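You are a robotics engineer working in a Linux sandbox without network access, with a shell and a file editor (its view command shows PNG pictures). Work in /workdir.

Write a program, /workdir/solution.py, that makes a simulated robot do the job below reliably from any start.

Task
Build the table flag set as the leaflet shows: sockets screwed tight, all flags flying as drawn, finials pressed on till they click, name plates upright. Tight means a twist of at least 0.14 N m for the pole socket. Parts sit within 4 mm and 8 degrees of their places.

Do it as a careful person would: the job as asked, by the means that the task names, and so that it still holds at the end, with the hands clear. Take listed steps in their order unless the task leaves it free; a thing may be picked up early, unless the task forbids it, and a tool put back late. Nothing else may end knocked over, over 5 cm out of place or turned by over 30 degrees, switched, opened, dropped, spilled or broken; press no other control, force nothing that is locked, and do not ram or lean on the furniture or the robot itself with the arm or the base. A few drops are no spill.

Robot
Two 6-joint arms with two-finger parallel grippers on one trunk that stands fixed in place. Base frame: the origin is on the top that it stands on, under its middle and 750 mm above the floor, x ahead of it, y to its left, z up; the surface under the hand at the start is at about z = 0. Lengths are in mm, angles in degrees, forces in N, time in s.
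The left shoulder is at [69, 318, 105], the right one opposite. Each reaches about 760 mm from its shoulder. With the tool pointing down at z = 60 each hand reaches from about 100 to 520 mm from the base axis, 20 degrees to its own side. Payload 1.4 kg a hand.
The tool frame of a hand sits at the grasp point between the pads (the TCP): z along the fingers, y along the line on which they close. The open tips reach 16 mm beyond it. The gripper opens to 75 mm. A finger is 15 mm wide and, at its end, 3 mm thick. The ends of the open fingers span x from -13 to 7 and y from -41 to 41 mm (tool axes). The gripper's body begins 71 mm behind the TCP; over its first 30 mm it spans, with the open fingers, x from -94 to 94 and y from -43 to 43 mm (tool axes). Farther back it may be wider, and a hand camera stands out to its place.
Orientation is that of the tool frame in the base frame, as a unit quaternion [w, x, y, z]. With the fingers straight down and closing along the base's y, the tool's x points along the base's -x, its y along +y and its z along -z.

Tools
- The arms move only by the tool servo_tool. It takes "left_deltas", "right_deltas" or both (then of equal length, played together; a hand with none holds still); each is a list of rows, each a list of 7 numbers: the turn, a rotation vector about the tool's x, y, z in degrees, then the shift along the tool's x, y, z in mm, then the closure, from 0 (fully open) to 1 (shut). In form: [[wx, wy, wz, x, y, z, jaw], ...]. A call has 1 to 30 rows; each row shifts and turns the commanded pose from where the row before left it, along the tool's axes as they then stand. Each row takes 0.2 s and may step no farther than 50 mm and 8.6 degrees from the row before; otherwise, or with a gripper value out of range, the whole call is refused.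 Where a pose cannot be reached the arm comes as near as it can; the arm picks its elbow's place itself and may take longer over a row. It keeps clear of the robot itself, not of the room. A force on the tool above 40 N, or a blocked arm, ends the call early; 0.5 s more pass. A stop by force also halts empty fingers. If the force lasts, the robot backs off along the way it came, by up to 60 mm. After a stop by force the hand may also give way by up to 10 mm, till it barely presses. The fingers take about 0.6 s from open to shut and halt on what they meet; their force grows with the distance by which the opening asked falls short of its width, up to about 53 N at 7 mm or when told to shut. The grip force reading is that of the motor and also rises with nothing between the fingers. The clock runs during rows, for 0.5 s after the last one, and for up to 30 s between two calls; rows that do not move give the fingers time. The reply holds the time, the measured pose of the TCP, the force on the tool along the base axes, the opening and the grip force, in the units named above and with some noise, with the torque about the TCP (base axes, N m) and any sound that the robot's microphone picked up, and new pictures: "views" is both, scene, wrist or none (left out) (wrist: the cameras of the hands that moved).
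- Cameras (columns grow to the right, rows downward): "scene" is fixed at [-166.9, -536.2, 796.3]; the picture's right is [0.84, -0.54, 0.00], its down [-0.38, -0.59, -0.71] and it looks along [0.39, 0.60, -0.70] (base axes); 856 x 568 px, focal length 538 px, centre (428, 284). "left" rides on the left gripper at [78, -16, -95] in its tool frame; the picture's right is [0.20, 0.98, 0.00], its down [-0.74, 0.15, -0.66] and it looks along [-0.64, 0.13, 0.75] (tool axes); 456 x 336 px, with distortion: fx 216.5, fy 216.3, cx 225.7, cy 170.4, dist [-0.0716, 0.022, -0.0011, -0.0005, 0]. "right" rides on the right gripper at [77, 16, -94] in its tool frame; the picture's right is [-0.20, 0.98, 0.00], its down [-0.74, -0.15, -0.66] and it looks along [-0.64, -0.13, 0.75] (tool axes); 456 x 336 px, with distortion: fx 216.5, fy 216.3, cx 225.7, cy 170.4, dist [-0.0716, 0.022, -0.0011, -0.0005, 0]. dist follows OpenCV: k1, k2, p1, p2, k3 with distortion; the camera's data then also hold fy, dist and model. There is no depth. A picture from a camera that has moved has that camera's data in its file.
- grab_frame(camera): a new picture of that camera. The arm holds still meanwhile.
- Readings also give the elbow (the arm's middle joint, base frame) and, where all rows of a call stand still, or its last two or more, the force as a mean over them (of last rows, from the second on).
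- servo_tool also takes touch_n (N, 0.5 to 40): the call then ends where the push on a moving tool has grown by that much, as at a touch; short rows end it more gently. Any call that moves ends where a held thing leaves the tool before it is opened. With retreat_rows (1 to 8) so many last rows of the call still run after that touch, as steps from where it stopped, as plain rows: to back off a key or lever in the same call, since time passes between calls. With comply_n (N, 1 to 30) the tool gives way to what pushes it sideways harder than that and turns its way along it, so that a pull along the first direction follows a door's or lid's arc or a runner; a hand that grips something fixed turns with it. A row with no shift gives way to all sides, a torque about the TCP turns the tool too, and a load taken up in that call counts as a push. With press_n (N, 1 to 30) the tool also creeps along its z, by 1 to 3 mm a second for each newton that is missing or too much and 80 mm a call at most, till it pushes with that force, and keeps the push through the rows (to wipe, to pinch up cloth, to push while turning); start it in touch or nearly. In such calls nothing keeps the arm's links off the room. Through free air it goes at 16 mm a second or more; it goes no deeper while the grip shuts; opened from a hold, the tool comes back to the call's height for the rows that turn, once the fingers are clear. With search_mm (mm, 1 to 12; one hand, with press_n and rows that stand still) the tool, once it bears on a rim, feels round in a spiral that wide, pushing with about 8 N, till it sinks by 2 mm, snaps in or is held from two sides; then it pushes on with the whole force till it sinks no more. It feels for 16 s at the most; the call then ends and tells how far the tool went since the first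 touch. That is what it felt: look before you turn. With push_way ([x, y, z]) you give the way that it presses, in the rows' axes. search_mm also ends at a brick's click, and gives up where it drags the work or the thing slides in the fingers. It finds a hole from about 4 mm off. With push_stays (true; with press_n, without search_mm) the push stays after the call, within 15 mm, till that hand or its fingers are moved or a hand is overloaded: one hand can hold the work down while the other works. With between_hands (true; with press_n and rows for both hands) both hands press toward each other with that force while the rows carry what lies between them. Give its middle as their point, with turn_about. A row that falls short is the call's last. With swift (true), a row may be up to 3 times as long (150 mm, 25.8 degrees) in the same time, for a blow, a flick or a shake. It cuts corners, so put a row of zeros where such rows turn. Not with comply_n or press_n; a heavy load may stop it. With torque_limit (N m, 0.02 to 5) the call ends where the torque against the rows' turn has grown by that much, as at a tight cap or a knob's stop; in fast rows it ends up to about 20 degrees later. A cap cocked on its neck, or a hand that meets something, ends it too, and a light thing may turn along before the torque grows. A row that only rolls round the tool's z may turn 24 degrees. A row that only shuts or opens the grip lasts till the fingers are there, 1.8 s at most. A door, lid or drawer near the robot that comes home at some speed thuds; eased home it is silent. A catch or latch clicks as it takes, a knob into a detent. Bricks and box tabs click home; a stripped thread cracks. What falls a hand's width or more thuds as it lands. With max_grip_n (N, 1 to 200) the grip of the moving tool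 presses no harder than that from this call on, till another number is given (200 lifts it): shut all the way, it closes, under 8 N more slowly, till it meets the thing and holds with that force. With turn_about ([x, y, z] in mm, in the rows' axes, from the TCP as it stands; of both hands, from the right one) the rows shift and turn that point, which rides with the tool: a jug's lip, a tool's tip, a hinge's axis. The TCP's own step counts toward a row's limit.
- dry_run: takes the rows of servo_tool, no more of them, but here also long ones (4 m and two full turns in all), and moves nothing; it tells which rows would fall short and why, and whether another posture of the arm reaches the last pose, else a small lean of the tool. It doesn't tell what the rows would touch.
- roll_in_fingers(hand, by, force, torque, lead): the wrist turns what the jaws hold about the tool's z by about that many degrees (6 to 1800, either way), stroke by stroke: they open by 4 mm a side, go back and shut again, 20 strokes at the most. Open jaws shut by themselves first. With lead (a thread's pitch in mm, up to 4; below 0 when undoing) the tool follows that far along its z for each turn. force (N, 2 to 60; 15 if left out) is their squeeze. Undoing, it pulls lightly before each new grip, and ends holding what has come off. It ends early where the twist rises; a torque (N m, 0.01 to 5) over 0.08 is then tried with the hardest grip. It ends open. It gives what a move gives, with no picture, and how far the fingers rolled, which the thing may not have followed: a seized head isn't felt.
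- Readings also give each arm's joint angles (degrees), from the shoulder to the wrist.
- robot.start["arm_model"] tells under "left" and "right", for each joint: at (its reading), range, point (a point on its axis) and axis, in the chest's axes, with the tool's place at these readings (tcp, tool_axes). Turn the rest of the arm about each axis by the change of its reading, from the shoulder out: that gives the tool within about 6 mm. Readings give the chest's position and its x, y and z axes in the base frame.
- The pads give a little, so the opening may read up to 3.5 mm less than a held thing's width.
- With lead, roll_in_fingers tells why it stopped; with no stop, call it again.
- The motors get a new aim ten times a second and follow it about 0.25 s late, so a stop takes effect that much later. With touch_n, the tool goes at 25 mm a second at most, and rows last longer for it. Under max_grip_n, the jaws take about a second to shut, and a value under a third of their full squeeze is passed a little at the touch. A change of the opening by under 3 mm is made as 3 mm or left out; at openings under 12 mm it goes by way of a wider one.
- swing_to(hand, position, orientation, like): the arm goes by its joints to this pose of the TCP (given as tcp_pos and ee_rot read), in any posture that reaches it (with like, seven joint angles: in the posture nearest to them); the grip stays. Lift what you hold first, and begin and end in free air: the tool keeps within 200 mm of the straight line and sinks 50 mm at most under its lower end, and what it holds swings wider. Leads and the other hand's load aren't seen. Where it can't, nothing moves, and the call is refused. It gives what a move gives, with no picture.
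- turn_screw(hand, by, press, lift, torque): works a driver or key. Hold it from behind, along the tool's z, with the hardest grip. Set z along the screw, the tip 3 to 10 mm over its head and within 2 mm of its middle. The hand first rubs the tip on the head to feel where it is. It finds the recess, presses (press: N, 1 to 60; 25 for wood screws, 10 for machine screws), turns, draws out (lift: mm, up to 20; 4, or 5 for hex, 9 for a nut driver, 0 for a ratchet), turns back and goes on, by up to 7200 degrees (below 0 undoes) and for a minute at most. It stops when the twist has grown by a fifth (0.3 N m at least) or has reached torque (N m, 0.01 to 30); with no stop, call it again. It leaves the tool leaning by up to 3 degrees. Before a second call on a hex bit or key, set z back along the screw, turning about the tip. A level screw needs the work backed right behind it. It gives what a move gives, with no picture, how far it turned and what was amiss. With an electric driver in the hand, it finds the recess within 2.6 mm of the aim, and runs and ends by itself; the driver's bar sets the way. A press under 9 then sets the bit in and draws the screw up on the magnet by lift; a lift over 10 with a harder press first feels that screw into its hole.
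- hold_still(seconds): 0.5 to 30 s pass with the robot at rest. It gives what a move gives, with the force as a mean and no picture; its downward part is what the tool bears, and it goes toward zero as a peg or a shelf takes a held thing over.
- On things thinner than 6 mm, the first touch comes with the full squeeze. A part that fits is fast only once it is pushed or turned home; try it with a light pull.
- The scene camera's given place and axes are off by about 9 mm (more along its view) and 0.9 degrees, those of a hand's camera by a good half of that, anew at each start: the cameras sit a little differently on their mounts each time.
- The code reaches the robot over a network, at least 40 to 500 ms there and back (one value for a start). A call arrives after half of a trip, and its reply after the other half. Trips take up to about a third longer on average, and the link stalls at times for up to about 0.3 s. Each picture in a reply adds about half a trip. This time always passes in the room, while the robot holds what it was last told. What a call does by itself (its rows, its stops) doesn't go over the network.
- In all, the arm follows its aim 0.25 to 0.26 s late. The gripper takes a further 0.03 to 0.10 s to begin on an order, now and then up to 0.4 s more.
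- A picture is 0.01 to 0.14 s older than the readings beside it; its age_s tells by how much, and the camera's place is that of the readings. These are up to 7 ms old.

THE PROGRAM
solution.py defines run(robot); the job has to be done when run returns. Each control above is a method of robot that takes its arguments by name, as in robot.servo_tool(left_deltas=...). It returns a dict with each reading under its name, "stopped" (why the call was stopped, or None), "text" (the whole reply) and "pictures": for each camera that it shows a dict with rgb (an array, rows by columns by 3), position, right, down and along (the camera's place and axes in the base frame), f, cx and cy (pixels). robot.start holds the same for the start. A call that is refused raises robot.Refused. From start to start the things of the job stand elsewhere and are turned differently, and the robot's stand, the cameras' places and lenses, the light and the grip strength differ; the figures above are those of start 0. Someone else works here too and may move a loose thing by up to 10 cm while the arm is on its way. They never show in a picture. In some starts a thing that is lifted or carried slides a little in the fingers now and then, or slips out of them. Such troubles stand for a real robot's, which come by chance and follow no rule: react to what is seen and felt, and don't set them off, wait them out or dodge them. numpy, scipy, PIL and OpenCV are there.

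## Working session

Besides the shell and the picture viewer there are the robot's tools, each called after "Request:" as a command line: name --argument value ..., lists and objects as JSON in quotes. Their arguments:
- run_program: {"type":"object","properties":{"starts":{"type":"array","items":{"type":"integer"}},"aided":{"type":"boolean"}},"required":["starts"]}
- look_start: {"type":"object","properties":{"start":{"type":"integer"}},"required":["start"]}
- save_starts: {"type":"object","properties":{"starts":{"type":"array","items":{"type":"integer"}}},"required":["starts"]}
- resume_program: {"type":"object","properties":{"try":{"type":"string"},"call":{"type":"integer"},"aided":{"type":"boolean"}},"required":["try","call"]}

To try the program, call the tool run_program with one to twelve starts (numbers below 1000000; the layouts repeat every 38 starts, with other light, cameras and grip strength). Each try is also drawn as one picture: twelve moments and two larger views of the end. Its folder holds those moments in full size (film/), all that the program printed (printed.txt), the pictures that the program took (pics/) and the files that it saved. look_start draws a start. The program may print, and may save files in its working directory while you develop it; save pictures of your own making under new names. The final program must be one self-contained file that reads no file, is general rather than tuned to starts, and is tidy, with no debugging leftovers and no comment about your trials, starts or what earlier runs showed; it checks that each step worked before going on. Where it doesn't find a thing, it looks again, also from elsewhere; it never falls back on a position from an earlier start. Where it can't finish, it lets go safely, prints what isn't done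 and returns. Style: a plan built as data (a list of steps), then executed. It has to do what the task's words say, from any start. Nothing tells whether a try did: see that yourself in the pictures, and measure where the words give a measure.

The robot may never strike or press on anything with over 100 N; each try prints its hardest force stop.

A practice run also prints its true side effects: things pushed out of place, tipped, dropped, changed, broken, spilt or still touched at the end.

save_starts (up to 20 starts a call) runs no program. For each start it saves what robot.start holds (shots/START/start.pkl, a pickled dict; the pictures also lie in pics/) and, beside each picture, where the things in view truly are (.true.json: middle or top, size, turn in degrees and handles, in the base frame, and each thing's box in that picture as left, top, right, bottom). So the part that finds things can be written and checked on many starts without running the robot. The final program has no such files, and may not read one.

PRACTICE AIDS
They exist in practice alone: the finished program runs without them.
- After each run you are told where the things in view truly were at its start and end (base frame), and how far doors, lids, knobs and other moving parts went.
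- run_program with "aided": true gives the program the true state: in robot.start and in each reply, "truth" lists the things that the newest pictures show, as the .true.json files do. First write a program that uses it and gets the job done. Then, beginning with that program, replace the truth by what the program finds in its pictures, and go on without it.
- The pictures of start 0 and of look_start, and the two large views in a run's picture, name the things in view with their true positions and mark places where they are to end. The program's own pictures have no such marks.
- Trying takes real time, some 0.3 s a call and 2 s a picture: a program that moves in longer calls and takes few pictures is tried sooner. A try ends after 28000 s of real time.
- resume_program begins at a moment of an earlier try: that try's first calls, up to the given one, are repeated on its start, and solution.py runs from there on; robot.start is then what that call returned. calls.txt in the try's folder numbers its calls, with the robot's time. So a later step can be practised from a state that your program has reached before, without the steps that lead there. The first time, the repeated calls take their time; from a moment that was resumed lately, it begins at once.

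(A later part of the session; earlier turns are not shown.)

```bash
cd /workdir && ls && wc -l src/*.py && cat x3.py && cat dev.py && df -h /workdir | tail -1 && free -m
```

```text
D.py
S.py
__pycache__
al.py
ba.py
build.py
cal0.py
ck.py
cl.py
dev.py
dv.py
ed.py
fit.py
kin.py
lag.py
lg.py
mon.sh
mont.py
off.py
old
ortho.py
path.py
pics
runs
seg.sh
sfm.py
shapefit.py
shots
show.py
sm.py
solution.py
src
start0
t10.py
t11.py
t12.py
t13.py
t14.py
t15.py
t16.py
t17.py
t18.py
t19.py
t20.py
t21.py
t22.py
t23.py
t24.py
t25.py
t26.py
t27.py
t28.py
t29.py
t3.py
t30.py
t31.py
t32.py
t33.py
t34.py
t35.py
t36.py
t37.py
t38.py
t39.py
t4.py
t40.py
t41.py
t42.py
t5.py
t6.py
t7.py
t8.py
t9.py
t_finger.py
t_finger2.py
t_post.py
truth.py
tt.py
v
vp.py
vside.py
vv.py
x1.py
x2.py
x3.py
x4.py
xlib.py
   150 src/a_geometry.py
   157 src/b_shapes.py
    30 src/c_colours.py
   251 src/d_vision.py
   177 src/e_calibration.py
   199 src/f_arm.py
    98 src/g_planning.py
    51 src/h_parts.py
   184 src/h_search.py
   182 src/i_cell.py
   140 src/j_moves.py
    79 src/k_stock.py
   364 src/l_handling.py
   159 src/m_fitting.py
    95 src/n_sockets.py
    28 src/o_poles.py
   152 src/p_flags.py
    57 src/q_finials.py
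    44 src/r_plates.py
    99 src/s_plan.py
  2696 total
_attempt=attempt
STATE=[]
class Abort(BaseException): pass
CAP_CLOCK,CAP_TROUBLES=3600,12
def attempt(robot,text,action,*a):
    cell=CELL[0]; steps=STATE[0]; step=next((s for s in steps if s.text==text),None)
    if step:
        if cell.robot.n: checkpoint(cell,0,text,[(s.text,s.troubles,s.done) for s in steps])
        if cell.robot.last['clock']-STATE[1]>CAP_CLOCK or sum(s.troubles for s in steps)-STATE[2]>=CAP_TROUBLES: raise Abort
        print('##',text,step.troubles)
    def f(*a):
        try: action(*a)
        except Trouble: print('TROUBLE at call',cell.robot.n,[l for l in cell.robot.last['text'].split('\n') if l.startswith(('heard','stop'))]); raise
        except Exception: print('TROUBLE CRASH'); traceback.print_exc(file=sys.stdout); raise Trouble('crash')
        finally: sys.stdout.flush()
    return _attempt(robot,text,f,*a)
def run(robot):
    real=sys.stdout; sys.stdout=open('out.txt','w')
    cell,i,state=begin(robot); steps=make_plan()
    for t,n,d in state or ():
        for s in steps:
            if s.text==t: s.troubles,s.done=n,d
    STATE.extend([steps,robot.start['clock'],sum(s.troubles for s in steps)])
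    try: carry_out(cell,steps); print('##','end'); clear_hands(cell)
    except Abort: print('## aborted')
    left=open_steps(cell,steps); print('the flag set is built' if not left else 'not done')
    finish(cell); sys.stdout.close(); sys.stdout=real
    print(len(left),'left;',sum(s.troubles for s in steps),'troubles')
# development helpers, appended to the program in practice runs only
import pickle,time,sys,os,glob,json,io,traceback
np.set_printoptions(precision=2,suppress=True,linewidth=170)
class Logged:
    def __init__(s,robot): s.r=robot; s.start=robot.start; s.Refused=robot.Refused; s.log=[]; s.n=0; s.last=robot.start; s.truth=robot.start.get('truth')
    def __getattr__(s,name):
        if name.startswith('__'): raise AttributeError(name)
        def f(**k):
            r=getattr(s.r,name)(**k)
            if name!='dry_run': s.n+=1; s.last=r
            if r.get('truth'): s.truth=r['truth']
            s.log.append((name,k,{a:b for a,b in r.items() if a!='pictures'})); return r
        return f
_look=Arm.look
def _logged_look(self):
    v=_look(self); v.call=self.robot.n; v.clock=self.reply['clock']; save_view(v,self); return v
Arm.look=_logged_look
def save_view(v,arm):
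    d={k:getattr(v,k) for k in ('side','read','way','width','camera','tool','gains','call','clock')}; d['png']=cv2.imencode('.png',v.rgb)[1]
    d['things']=[(t.kind.name,t.pose.copy(),t is arm.held) for t in CELL[0].things[3:]] if CELL else []; d['truth']=arm.robot.truth
    os.makedirs('views',exist_ok=True); pickle.dump(d,open(f'views/{v.call:04d}.pkl','wb'))
CELL=[]
def _named():
    out={}
    for k,v in globals().items():
        if isinstance(v,type) and v.__module__==Arm.__module__ or isinstance(v,(Kind,Thing,Grips)): out[k]=v
        elif isinstance(v,(tuple,list)) and v and isinstance(v[0],(Kind,Thing,Grips)): out.update({f'{k}{i}':x for i,x in enumerate(v)})
    return out
def checkpoint(cell,index,label,state=None):
    ids={id(v):k for k,v in _named().items()}; ids[id(cell.robot)]='robot'
    class P(pickle.Pickler):
        def persistent_id(s,o): return ids.get(id(o))
    r=cell.robot.last
    for a in cell.arms: a.reply={k:v for k,v in a.reply.items() if k!='pictures'}
    with open(f'ck_{cell.robot.n:04d}.pkl','wb') as f:
        pickle.dump((r['clock'],list(r['left_joint angles'])+list(r['right_joint angles']),cell.robot.n,index,label),f); P(f).dump((cell,state))
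    print(f'== ck {cell.robot.n} clock {r["clock"]:.0f} cpu {time.process_time():.0f} next {index} {label}')
def restore(robot):
    r=robot.start; me=np.array(list(r['left_joint angles'])+list(r['right_joint angles'])); best=None
    for fn in sorted(glob.glob('/workdir/runs/*/ck_*.pkl')):
        try: c,q,n,i,l=pickle.load(open(fn,'rb'))
        except Exception: continue
        d=abs(c-r['clock'])*.2+np.abs(me-q).max()
        if best is None or d<=best[0]: best=(d,fn)
    named=_named(); named['robot']=robot
    class U(pickle.Unpickler):
        def persistent_load(s,k): return named[k]
    with open(best[1],'rb') as f:
        c,q,n,i,l=pickle.load(f); cell,state=U(f).load()
    robot.n=n; print('resumed',best,i,l)
    for a in cell.arms: a.take_readings(r)
    cell.busy=None
    for t in cell.things: t.pose=twist(untwist(t.pose))
    return cell,i,state
def begin(robot):
    robot=Logged(robot)
    cell,i,state=restore(robot) if robot.start['clock']>5 else (Cell(robot),0,None)
    CELL.append(cell); return cell,i,state
def finish(cell):
    pickle.dump(dict(calls=cell.robot.log),open('log.pkl','wb')); print('end clock',cell.robot.last['clock'],'cpu',round(time.process_time()),'calls',cell.robot.n)
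def truths(cell,*names):
    T=cell.robot.truth or []
    if not isinstance(T,list): T=sum([v if isinstance(v,list) else v['things'] for v in T.values()],[])
    out=[]
    for t in T:
        if any(n in t['name'] for n in names) and 'yaw' in t:
            s=(t['name'],t['centre'],t['yaw'],t['tilt'])
            if s not in out: out.append(s)
    return out
def state_line(arm,tag=''):
    r=arm.reply; n=arm.name
    print(tag,'part',arm.held.pose[:3,3] if arm.held else arm.tool[:3,3],'lag',arm.aim-arm.read,'F',r[n+'_wrist_force'],'T',r[n+'_wrist_torque'],'w',arm.width,[l for l in r['text'].split('\n') if not l.startswith(('left','right','chest','clock'))])
def raw(arm,rows,**k):
    jaw=float(np.clip(1-arm.opening/OPENING,0,1))
    arm.take_readings(arm.robot.servo_tool(**{arm.name+'_deltas':[[*map(float,r),jaw] for r in rows]},**k))
def read_way(arm,way):
    """true direction -> direction in the rows' axes"""
    t=links(arm.stated_root,arm.build.read_joints(arm.solve(np.array([arm.tool,nudge(arm.tool,np.r_[way*2,0,0,0])])),0))[:,6]
    return unit((inverse(t[0])@t[1])[:3,3])
/dev/vda        252G  4.2G   78G   6% /
               total        used        free      shared  buff/cache   available
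Mem:            3987         282        3781          13          94        3704
Swap:              0           0           0
```

```bash
cd /workdir && python build.py dev.py x3.py
cat sm.py
```

```text
import sys,glob,re,os
for d in sorted(sum([glob.glob(f'/workdir/runs/{a}*') for a in sys.argv[1:]],[])):
    fn=d+'/out.txt' if os.path.exists(d+'/out.txt') else d+'/printed.txt'
    L=open(fn).read().split('\n'); out=[]; ck='0'
    for i,l in enumerate(L):
        if l.startswith('== ck'): w=l.split(); ck=f'{w[2]}@{w[4]}'
        elif l.startswith('## '): out.append(('\n  ' if out and out[-1].startswith(' !') else ' ')+f'[{ck} '+''.join(x[:3] for x in l[3:].split() if x not in('the','in','its','on'))+']')
        elif l.startswith('TROUBLE'): out.append(' !'+(l.split()[3] if 'call' in l else 'CRASH')+' '+L[i+1].split(': ',1)[-1][:70]+(' HEARD' if 'heard' in l else ''))
        elif 'has slid' in l or 'not where it was' in l and not out[-1].endswith('?'): out.append(' slid' if 'slid' in l else ' ?')
    print(os.path.basename(d),''.join(out)[:1500],'|',[l[:40] for l in L if l.startswith(('end clock','the flag set'))])
```

Request:
run_program --starts '[46,47,48,49,50,51,52,53,54,55]' --aided true

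```text
start 46: the program ran to its end; ended at 2825 s after 1044 calls; force stops 0; side effects: none; picture: runs/036_start46/film.png
truly, at the start (base frame, mm): flag set base middle [277.0, -59.0, 17.0], turned 177.0 degrees; flag pole middle [288.0, 365.0, 87.0], turned -90.0 degrees; chinese table flag middle [422.0, -216.0, 37.0], turned -4.0 degrees; flag pole middle [348.0, 365.0, 87.0], turned -90.0 degrees; office flag middle [380.0, -431.0, 4.0], turned -8.0 degrees; flag pole middle [408.0, 365.0, 87.0], turned -90.0 degrees; german table flag middle [333.0, -231.0, 37.0], turned -96.0 degrees; china name plate middle [320.0, -363.0, 25.0], turned -6.0 degrees; germany name plate middle [324.0, -328.0, 25.0], turned -6.0 degrees; pole socket middle [452.0, 167.0, 12.0], turned -48.0 degrees; finial middle [357.0, 215.0, 16.0], turned -149.0 degrees; pole socket middle [349.0, 302.0, 22.0], turned -110.0 degrees; finial middle [443.0, 294.0, 16.0], turned -26.0 degrees; pole socket middle [208.0, 374.0, 12.0], turned 97.0 degrees; finial middle [317.0, 397.0, 16.0], turned -37.0 degrees; flag board middle [329.0, -274.0, 21.0], turned -96.0 degrees
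truly, at the end (base frame, mm): flag set base middle [277.0, -60.0, 17.0], turned 177.0 degrees; flag pole middle [408.0, -85.0, 115.0], turned -32.0 degrees; chinese table flag middle [365.0, -83.0, 146.0], turned 178.0 degrees; flag pole middle [303.0, -79.0, 115.0], turned 69.0 degrees; office flag middle [260.0, -77.0, 146.0], turned 178.0 degrees; flag pole middle [198.0, -74.0, 115.0], turned 66.0 degrees; german table flag middle [155.0, -72.0, 146.0], turned 177.0 degrees; china name plate middle [373.0, -33.0, 39.0], turned -3.0 degrees; germany name plate middle [169.0, -24.0, 39.0], turned 177.0 degrees; pole socket middle [201.0, -74.0, 41.0], turned 133.0 degrees; finial middle [300.0, -79.0, 199.0], turned 55.0 degrees; pole socket middle [410.0, -85.0, 41.0], turned 74.0 degrees; finial middle [405.0, -83.0, 199.0], turned 101.0 degrees; pole socket middle [306.0, -80.0, 41.0], turned -14.0 degrees; pole board middle [350.0, 294.0, 18.0], turned -91.0 degrees; flag board middle [329.0, -273.0, 21.0], turned -96.0 degrees
0 left; 4 troubles

start 47: the program ran to its end; ended at 1242 s after 387 calls; force stops 0; side effects: none; picture: runs/036_start47/film.png
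truly, at the start (base frame, mm): flag set base middle [249.0, -44.0, 17.0], turned -164.0 degrees; flag pole middle [240.0, 320.0, 87.0], turned -82.0 degrees; chinese table flag middle [338.0, -279.0, 37.0], turned -75.0 degrees; flag pole middle [300.0, 320.0, 87.0], turned -83.0 degrees; office flag middle [192.0, -239.0, 9.0], turned 50.0 degrees; flag pole middle [361.0, 320.0, 87.0], turned -81.0 degrees; german table flag middle [299.0, -301.0, 37.0], turned -87.0 degrees; china name plate middle [305.0, -433.0, 25.0], turned 3.0 degrees; germany name plate middle [303.0, -398.0, 25.0], turned 3.0 degrees; pole socket middle [420.0, 186.0, 12.0], turned -43.0 degrees; finial middle [326.0, 285.0, 16.0], turned 80.0 degrees; pole socket middle [357.0, 94.0, 12.0], turned -111.0 degrees; finial middle [298.0, 198.0, 16.0], turned -44.0 degrees; pole socket middle [247.0, 205.0, 20.0], turned -147.0 degrees; finial middle [206.0, 371.0, 8.0], turned 87.0 degrees; yellow plug middle [453.0, -225.0, 12.0], turned 89.0 degrees
truly, at the end (base frame, mm): flag set base middle [249.0, -43.0, 17.0], turned -165.0 degrees; flag pole middle [240.0, 320.0, 87.0], turned -82.0 degrees; chinese table flag middle [338.0, -279.0, 37.0], turned -75.0 degrees; flag pole middle [300.0, 320.0, 87.0], turned -83.0 degrees; office flag middle [192.0, -239.0, 9.0], turned 50.0 degrees; flag pole middle [361.0, 320.0, 87.0], turned -81.0 degrees; german table flag middle [299.0, -301.0, 37.0], turned -87.0 degrees; china name plate middle [305.0, -433.0, 25.0], turned 3.0 degrees; germany name plate middle [303.0, -398.0, 25.0], turned 3.0 degrees; pole socket middle [282.0, -53.0, 41.0], turned -146.0 degrees; finial middle [326.0, 285.0, 16.0], turned 80.0 degrees; pole socket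 middle [181.0, -81.0, 41.0], turned 130.0 degrees; finial middle [298.0, 198.0, 16.0], turned -44.0 degrees; pole socket middle [384.0, -25.0, 43.0], turned -38.0 degrees; finial middle [206.0, 371.0, 8.0], turned 87.0 degrees; flag board middle [301.0, -343.0, 21.0], turned -87.0 degrees
13 left; 6 troubles

start 48: the program ran to its end; ended at 2555 s after 961 calls; force stops 0; side effects: none; picture: runs/036_start48/film.png
truly, at the start (base frame, mm): flag set base middle [268.0, -21.0, 17.0], turned -28.0 degrees; flag pole middle [288.0, 365.0, 87.0], turned -90.0 degrees; chinese table flag middle [425.0, -344.0, 12.0], turned 102.0 degrees; flag pole middle [348.0, 365.0, 87.0], turned -90.0 degrees; office flag middle [311.0, -284.0, 12.0], turned 79.0 degrees; flag pole middle [408.0, 365.0, 87.0], turned -90.0 degrees; german table flag middle [348.0, -252.0, 37.0], turned -90.0 degrees; china name plate middle [348.0, -385.0, 25.0], turned 0.0 degrees; germany name plate middle [348.0, -350.0, 25.0], turned 0.0 degrees; pole socket middle [201.0, 212.0, 12.0], turned -146.0 degrees; finial middle [259.0, 281.0, 16.0], turned -27.0 degrees; pole socket middle [220.0, 342.0, 14.0], turned 131.0 degrees; finial middle [313.0, 325.0, 16.0], turned 27.0 degrees; pole socket middle [245.0, 413.0, 16.0], turned 106.0 degrees; finial middle [379.0, 206.0, 16.0], turned 77.0 degrees; pole board middle [348.0, 295.0, 18.0], turned -90.0 degrees
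truly, at the end (base frame, mm): flag set base middle [267.0, -21.0, 17.0], turned -27.0 degrees; flag pole middle [159.0, 56.0, 115.0], turned -169.0 degrees; chinese table flag middle [197.0, 38.0, 146.0], turned -25.0 degrees; flag pole middle [344.0, -42.0, 115.0], turned 75.0 degrees; office flag middle [289.0, -11.0, 146.0], turned -28.0 degrees; flag pole middle [252.0, 8.0, 115.0], turned 76.0 degrees; german table flag middle [382.0, -62.0, 146.0], turned -27.0 degrees; china name plate middle [169.0, -4.0, 39.0], turned -27.0 degrees; germany name plate middle [351.0, -99.0, 39.0], turned -27.0 degrees; pole socket middle [249.0, 8.0, 41.0], turned -64.0 degrees; finial middle [162.0, 55.0, 199.0], turned 77.0 degrees; pole socket middle [156.0, 57.0, 41.0], turned 160.0 degrees; finial middle [255.0, 8.0, 199.0], turned 152.0 degrees; pole socket middle [342.0, -40.0, 41.0], turned 39.0 degrees; finial middle [346.0, -45.0, 199.0], turned 89.0 degrees; flag board middle [348.0, -295.0, 21.0], turned -90.0 degrees
0 left; 0 troubles

start 49: the program ran to its end; ended at 2886 s after 1012 calls; force stops 7, the hardest at 54 N; side effects: flag germany is still touched; picture: runs/036_start49/film.png
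truly, at the start (base frame, mm): flag set base middle [259.0, -106.0, 17.0], turned 175.0 degrees; flag pole middle [288.0, 165.0, 87.0], turned -90.0 degrees; chinese table flag middle [429.0, -438.0, 12.0], turned -122.0 degrees; flag pole middle [348.0, 165.0, 87.0], turned -90.0 degrees; office flag middle [284.0, -421.0, 37.0], turned -80.0 degrees; flag pole middle [408.0, 165.0, 87.0], turned -90.0 degrees; german table flag middle [234.0, -343.0, 4.0], turned -127.0 degrees; china name plate middle [348.0, -585.0, 25.0], turned 0.0 degrees; germany name plate middle [348.0, -550.0, 25.0], turned 0.0 degrees; pole socket middle [442.0, 107.0, 20.0], turned 10.0 degrees; finial middle [464.0, 158.0, 14.0], turned 38.0 degrees; pole socket middle [354.0, 114.0, 22.0], turned 153.0 degrees; pole socket middle [218.0, 279.0, 12.0], turned -76.0 degrees; yellow t-shirt middle [484.0, 354.0, 50.0], its own corners (two of the hem, then the upper outer ends) [[526.0, 449.0, 6.0], [508.0, 420.0, 6.0], [445.0, 451.0, 34.0], [458.0, 449.0, 8.0]], the middle of its top edge [462.0, 296.0, 84.0], 12% lying open; shirt basket middle [478.0, 350.0, 30.0], turned -90.0 degrees; yellow plug middle [503.0, -375.0, 12.0], turned 89.0 degrees
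truly, at the end (base frame, mm): flag set base middle [279.0, -301.0, 17.0], turned -170.0 degrees; flag pole middle [416.0, -293.0, 115.0], turned 121.0 degrees; flag pole middle [310.0, -315.0, 115.0], turned 146.0 degrees; office flag middle [287.0, -351.0, 146.0], turned -121.0 degrees; flag pole middle [207.0, -330.0, 115.0], turned 76.0 degrees; german table flag middle [166.0, -318.0, 146.0], turned 164.0 degrees; china name plate middle [349.0, -595.0, 25.0], turned -5.0 degrees; germany name plate middle [352.0, -560.0, 25.0], turned -5.0 degrees; pole socket middle [208.0, -331.0, 41.0], turned -34.0 degrees; finial middle [254.0, -398.0, 8.0], turned 5.0 degrees; pole socket middle [415.0, -296.0, 41.0], turned -57.0 degrees; finial middle [294.0, -353.0, 8.0], turned 93.0 degrees; pole socket middle [312.0, -313.0, 41.0], turned -88.0 degrees; flag board middle [357.0, -506.0, 21.0], turned -95.0 degrees; yellow t-shirt middle [484.0, 354.0, 50.0], its own corners (two of the hem, then the upper outer ends) [[526.0, 449.0, 6.0], [508.0, 420.0, 6.0], [445.0, 451.0, 34.0], [458.0, 449.0, 8.0]], the middle of its top edge [462.0, 296.0, 84.0], 12% lying open; yellow plug middle [503.0, -375.0, 12.0], turned 81.0 degrees
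4 left; 7 troubles

start 50: the program ran to its end; ended at 3213 s after 1193 calls; force stops 0; side effects: none; picture: runs/036_start50/film.png
truly, at the start (base frame, mm): flag set base middle [314.0, -47.0, 17.0], turned 1.0 degrees; flag pole middle [288.0, 365.0, 87.0], turned -90.0 degrees; chinese table flag middle [469.0, -216.0, 13.0], turned 117.0 degrees; flag pole middle [348.0, 365.0, 87.0], turned -90.0 degrees; office flag middle [204.0, -203.0, 8.0], turned -123.0 degrees; flag pole middle [408.0, 365.0, 87.0], turned -90.0 degrees; german table flag middle [386.0, -271.0, 12.0], turned -160.0 degrees; china name plate middle [336.0, -379.0, 25.0], turned -4.0 degrees; germany name plate middle [339.0, -344.0, 25.0], turned -4.0 degrees; pole socket middle [454.0, 223.0, 17.0], turned 3.0 degrees; finial middle [255.0, 363.0, 16.0], turned -69.0 degrees; pole socket middle [474.0, 333.0, 12.0], turned -7.0 degrees; finial middle [463.0, 404.0, 8.0], turned 95.0 degrees; pole socket middle [388.0, 245.0, 20.0], turned -49.0 degrees; finial middle [234.0, 210.0, 8.0], turned -141.0 degrees; pole board middle [348.0, 295.0, 18.0], turned -90.0 degrees
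truly, at the end (base frame, mm): flag set base middle [294.0, 9.0, 45.0], turned 6.0 degrees; flag pole middle [149.0, 97.0, 24.0], turned 3.0 degrees; chinese table flag middle [273.0, -57.0, 4.0], turned 24.0 degrees; flag pole middle [358.0, 120.0, 23.0], turned -20.0 degrees; office flag middle [208.0, 151.0, 8.0], turned -174.0 degrees; flag pole middle [252.0, 123.0, 16.0], turned -15.0 degrees; german table flag middle [396.0, 157.0, 16.0], turned 5.0 degrees; china name plate middle [336.0, -379.0, 25.0], turned -4.0 degrees; germany name plate middle [339.0, -344.0, 25.0], turned -4.0 degrees; finial middle [260.0, 363.0, 16.0], turned -79.0 degrees; finial middle [473.0, 404.0, 8.0], turned 44.0 degrees; pole board middle [353.0, 294.0, 18.0], turned -91.0 degrees; yellow t-shirt middle [484.0, 554.0, 50.0], its own corners (two of the hem, then the upper outer ends) [[526.0, 649.0, 6.0], [508.0, 620.0, 6.0], [445.0, 651.0, 34.0], [458.0, 649.0, 8.0]], the middle of its top edge [462.0, 496.0, 84.0], 12% lying open; flag board middle [343.0, -289.0, 21.0], turned -94.0 degrees; shirt basket middle [478.0, 550.0, 30.0], turned -90.0 degrees; yellow lead middle [505.0, -386.0, 7.0]
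7 left; 8 troubles

start 51: the program ran to its end; ended at 3409 s after 1196 calls; force stops 0; side effects: none; picture: runs/036_start51/film.png
truly, at the start (base frame, mm): flag set base middle [267.0, 0.0, 17.0], turned -111.0 degrees; flag pole middle [288.0, 365.0, 87.0], turned -90.0 degrees; chinese table flag middle [426.0, -152.0, 8.0], turned -57.0 degrees; flag pole middle [348.0, 365.0, 87.0], turned -90.0 degrees; office flag middle [288.0, -252.0, 37.0], turned -90.0 degrees; flag pole middle [408.0, 364.0, 87.0], turned -94.0 degrees; german table flag middle [348.0, -252.0, 37.0], turned -90.0 degrees; china name plate middle [348.0, -385.0, 25.0], turned 0.0 degrees; germany name plate middle [348.0, -350.0, 25.0], turned 0.0 degrees; pole socket middle [267.0, 437.0, 14.0], turned 127.0 degrees; finial middle [292.0, 237.0, 16.0], turned 171.0 degrees; pole socket middle [389.0, 229.0, 22.0], turned 130.0 degrees; finial middle [333.0, 207.0, 16.0], turned 91.0 degrees; pole socket middle [241.0, 301.0, 15.0], turned 56.0 degrees; finial middle [482.0, 292.0, 8.0], turned 28.0 degrees; flag board middle [348.0, -295.0, 21.0], turned -90.0 degrees
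truly, at the end (base frame, mm): flag set base middle [266.0, 0.0, 17.0], turned -111.0 degrees; flag pole middle [292.0, 20.0, 115.0], turned -46.0 degrees; chinese table flag middle [317.0, 77.0, 146.0], turned -110.0 degrees; office flag middle [276.0, -20.0, 146.0], turned -111.0 degrees; flag pole middle [331.0, 117.0, 115.0], turned 95.0 degrees; german table flag middle [239.0, -118.0, 146.0], turned -110.0 degrees; china name plate middle [270.0, 100.0, 39.0], turned 69.0 degrees; germany name plate middle [197.0, -92.0, 39.0], turned 69.0 degrees; pole socket middle [256.0, -76.0, 41.0], turned -145.0 degrees; finial middle [330.0, 114.0, 199.0], turned 85.0 degrees; pole socket middle [294.0, 22.0, 41.0], turned -167.0 degrees; finial middle [290.0, 17.0, 199.0], turned 161.0 degrees; pole socket middle [331.0, 120.0, 41.0], turned 64.0 degrees; pole board middle [345.0, 295.0, 18.0], turned -89.0 degrees; flag board middle [345.0, -294.0, 21.0], turned -89.0 degrees; yellow t-shirt middle [484.0, 554.0, 50.0], its own corners (two of the hem, then the upper outer ends) [[526.0, 649.0, 6.0], [508.0, 620.0, 6.0], [445.0, 651.0, 34.0], [458.0, 649.0, 8.0]], the middle of its top edge [462.0, 496.0, 84.0], 12% lying open
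0 left; 4 troubles

start 52: the program ran to its end; ended at 2800 s after 1068 calls; force stops 0; side effects: none; picture: runs/036_start52/film.png
truly, at the start (base frame, mm): flag set base middle [280.0, -13.0, 17.0], turned 139.0 degrees; flag pole middle [288.0, 365.0, 87.0], turned -90.0 degrees; chinese table flag middle [339.0, -253.0, 12.0], turned -52.0 degrees; flag pole middle [348.0, 365.0, 87.0], turned -90.0 degrees; office flag middle [286.0, -246.0, 37.0], turned 101.0 degrees; flag pole middle [408.0, 365.0, 87.0], turned -90.0 degrees; german table flag middle [463.0, -352.0, 13.0], turned -115.0 degrees; china name plate middle [361.0, -382.0, 25.0], turned 1.0 degrees; germany name plate middle [360.0, -347.0, 25.0], turned 1.0 degrees; pole socket middle [456.0, 375.0, 17.0], turned -30.0 degrees; finial middle [334.0, 228.0, 16.0], turned 6.0 degrees; finial middle [441.0, 227.0, 16.0], turned 128.0 degrees; pole socket middle [425.0, 133.0, 12.0], turned 129.0 degrees; finial middle [323.0, 277.0, 16.0], turned 127.0 degrees; pole board middle [348.0, 295.0, 18.0], turned -90.0 degrees; flag board middle [360.0, -292.0, 21.0], turned -89.0 degrees
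truly, at the end (base frame, mm): flag set base middle [280.0, -13.0, 17.0], turned 139.0 degrees; flag pole middle [368.0, -115.0, 115.0], turned 91.0 degrees; chinese table flag middle [335.0, -88.0, 146.0], turned 139.0 degrees; flag pole middle [209.0, 24.0, 115.0], turned 72.0 degrees; office flag middle [256.0, -17.0, 146.0], turned 138.0 degrees; flag pole middle [288.0, -45.0, 115.0], turned -160.0 degrees; china name plate middle [371.0, -53.0, 39.0], turned -41.0 degrees; pole socket middle [211.0, 22.0, 41.0], turned 176.0 degrees; pole socket middle [370.0, -115.0, 41.0], turned 101.0 degrees; finial middle [364.0, -115.0, 199.0], turned -160.0 degrees; pole socket middle [291.0, -47.0, 41.0], turned 73.0 degrees; finial middle [286.0, -44.0, 199.0], turned 158.0 degrees; pole board middle [347.0, 295.0, 18.0], turned -90.0 degrees; flag board middle [360.0, -292.0, 21.0], turned -89.0 degrees; yellow t-shirt middle [484.0, 554.0, 50.0], its own corners (two of the hem, then the upper outer ends) [[526.0, 649.0, 6.0], [508.0, 620.0, 6.0], [445.0, 651.0, 34.0], [458.0, 649.0, 8.0]], the middle of its top edge [462.0, 496.0, 84.0], 12% lying open; yellow lead middle [503.0, -385.0, 7.0]
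0 left; 5 troubles

start 53: the program ran to its end; ended at 2995 s after 1148 calls; force stops 0; side effects: none; picture: runs/036_start53/film.png
truly, at the start (base frame, mm): flag set base middle [323.0, 47.0, 17.0], turned -90.0 degrees; flag pole middle [288.0, 415.0, 87.0], turned -90.0 degrees; chinese table flag middle [419.0, -171.0, 37.0], turned -13.0 degrees; flag pole middle [348.0, 415.0, 87.0], turned -90.0 degrees; office flag middle [256.0, -194.0, 9.0], turned -23.0 degrees; flag pole middle [408.0, 415.0, 87.0], turned -90.0 degrees; german table flag middle [348.0, -202.0, 37.0], turned -90.0 degrees; china name plate middle [348.0, -335.0, 25.0], turned 0.0 degrees; germany name plate middle [348.0, -300.0, 25.0], turned 0.0 degrees; pole socket middle [193.0, 351.0, 12.0], turned 47.0 degrees; finial middle [366.0, 305.0, 16.0], turned -36.0 degrees; pole socket middle [406.0, 361.0, 20.0], turned -118.0 degrees; finial middle [449.0, 443.0, 16.0], turned 139.0 degrees; pole socket middle [268.0, 267.0, 20.0], turned 162.0 degrees; finial middle [483.0, 289.0, 8.0], turned -44.0 degrees; flag board middle [348.0, -245.0, 21.0], turned -90.0 degrees
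truly, at the end (base frame, mm): flag set base middle [322.0, 47.0, 17.0], turned -90.0 degrees; flag pole middle [339.0, 179.0, 115.0], turned -43.0 degrees; chinese table flag middle [338.0, 137.0, 146.0], turned -90.0 degrees; flag pole middle [340.0, -31.0, 115.0], turned -159.0 degrees; office flag middle [338.0, 32.0, 146.0], turned -92.0 degrees; flag pole middle [339.0, 74.0, 115.0], turned -141.0 degrees; german table flag middle [339.0, -73.0, 146.0], turned -91.0 degrees; china name plate middle [292.0, 142.0, 39.0], turned 90.0 degrees; germany name plate middle [168.0, 46.0, 17.0], turned 1.0 degrees; pole socket middle [340.0, 77.0, 41.0], turned -103.0 degrees; finial middle [338.0, 176.0, 199.0], turned 90.0 degrees; pole socket middle [341.0, -28.0, 41.0], turned -46.0 degrees; finial middle [339.0, -34.0, 199.0], turned 166.0 degrees; pole socket middle [339.0, 182.0, 41.0], turned -20.0 degrees; finial middle [339.0, 71.0, 199.0], turned 152.0 degrees; pole board middle [347.0, 345.0, 18.0], turned -90.0 degrees
2 left; 10 troubles

start 54: the program ran to its end; ended at 816 s after 283 calls; force stops 0; side effects: none; picture: runs/036_start54/film.png
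truly, at the start (base frame, mm): flag set base middle [273.0, 97.0, 17.0], turned -91.0 degrees; flag pole middle [238.0, 465.0, 87.0], turned -90.0 degrees; chinese table flag middle [371.0, -163.0, 37.0], turned -30.0 degrees; flag pole middle [298.0, 465.0, 87.0], turned -90.0 degrees; office flag middle [229.0, -222.0, 12.0], turned 53.0 degrees; flag pole middle [358.0, 465.0, 87.0], turned -90.0 degrees; german table flag middle [174.0, -185.0, 8.0], turned 45.0 degrees; china name plate middle [298.0, -285.0, 25.0], turned 0.0 degrees; germany name plate middle [298.0, -250.0, 25.0], turned 0.0 degrees; pole socket middle [375.0, 387.0, 20.0], turned -172.0 degrees; finial middle [376.0, 260.0, 8.0], turned -84.0 degrees; pole socket middle [170.0, 322.0, 14.0], turned -157.0 degrees; finial middle [252.0, 519.0, 8.0], turned 55.0 degrees; pole socket middle [311.0, 422.0, 22.0], turned 3.0 degrees; finial middle [389.0, 474.0, 17.0], turned 15.0 degrees; yellow lead middle [453.0, -285.0, 7.0]
truly, at the end (base frame, mm): flag set base middle [273.0, 97.0, 17.0], turned -91.0 degrees; flag pole middle [238.0, 465.0, 87.0], turned -90.0 degrees; flag pole middle [298.0, 465.0, 87.0], turned -90.0 degrees; office flag middle [229.0, -222.0, 12.0], turned 53.0 degrees; flag pole middle [358.0, 465.0, 87.0], turned -90.0 degrees; german table flag middle [174.0, -185.0, 8.0], turned 45.0 degrees; china name plate middle [298.0, -285.0, 25.0], turned 0.0 degrees; germany name plate middle [298.0, -250.0, 25.0], turned 0.0 degrees; pole socket middle [291.0, 126.0, 41.0], turned -78.0 degrees; finial middle [376.0, 260.0, 8.0], turned -84.0 degrees; pole socket middle [170.0, 322.0, 14.0], turned -157.0 degrees; finial middle [252.0, 519.0, 8.0], turned 55.0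 degrees; pole socket middle [292.0, 231.0, 41.0], turned -166.0 degrees; finial middle [389.0, 476.0, 16.0], turned 79.0 degrees; pole board middle [298.0, 395.0, 18.0], turned -90.0 degrees; yellow plug middle [453.0, -495.0, 11.0], turned 178.0 degrees
13 left; 6 troubles

start 55: the program ran to its end; ended at 2647 s after 925 calls; force stops 0; side effects: none; picture: runs/036_start55/film.png
truly, at the start (base frame, mm): flag set base middle [295.0, 50.0, 17.0], turned -179.0 degrees; flag pole middle [288.0, 365.0, 87.0], turned -90.0 degrees; chinese table flag middle [420.0, -218.0, 37.0], turned 30.0 degrees; flag pole middle [348.0, 365.0, 87.0], turned -90.0 degrees; office flag middle [260.0, -231.0, 13.0], turned -49.0 degrees; flag pole middle [408.0, 365.0, 87.0], turned -90.0 degrees; german table flag middle [348.0, -252.0, 37.0], turned -90.0 degrees; china name plate middle [348.0, -385.0, 25.0], turned 0.0 degrees; germany name plate middle [348.0, -350.0, 25.0], turned 0.0 degrees; pole socket middle [485.0, 275.0, 12.0], turned -6.0 degrees; finial middle [411.0, 226.0, 16.0], turned 94.0 degrees; pole socket middle [244.0, 182.0, 16.0], turned -48.0 degrees; finial middle [230.0, 321.0, 8.0], turned -139.0 degrees; pole socket middle [459.0, 175.0, 14.0], turned -113.0 degrees; finial middle [197.0, 282.0, 8.0], turned 8.0 degrees; flag board middle [348.0, -295.0, 21.0], turned -90.0 degrees
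truly, at the end (base frame, mm): flag set base middle [295.0, 50.0, 17.0], turned -179.0 degrees; chinese table flag middle [420.0, -218.0, 37.0], turned 30.0 degrees; flag pole middle [325.0, 33.0, 115.0], turned 106.0 degrees; office flag middle [260.0, -231.0, 13.0], turned -49.0 degrees; flag pole middle [201.0, -22.0, 21.0], turned -171.0 degrees; german table flag middle [348.0, -252.0, 37.0], turned -90.0 degrees; china name plate middle [348.0, -385.0, 25.0], turned 0.0 degrees; germany name plate middle [348.0, -350.0, 25.0], turned 0.0 degrees; pole socket middle [221.0, 31.0, 41.0], turned 68.0 degrees; pole socket middle [431.0, 35.0, 41.0], turned -131.0 degrees; finial middle [230.0, 321.0, 8.0], turned -139.0 degrees; pole socket middle [326.0, 33.0, 41.0], turned 73.0 degrees; finial middle [197.0, 282.0, 8.0], turned 8.0 degrees; pole board middle [347.0, 295.0, 18.0], turned -90.0 degrees; flag board middle [348.0, -295.0, 21.0], turned -90.0 degrees; yellow t-shirt middle [484.0, 554.0, 50.0], its own corners (two of the hem, then the upper outer ends) [[526.0, 649.0, 6.0], [508.0, 620.0, 6.0], [445.0, 651.0, 34.0], [458.0, 649.0, 8.0]], the middle of its top edge [462.0, 496.0, 84.0], 12% lying open
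10 left; 7 troubles
```

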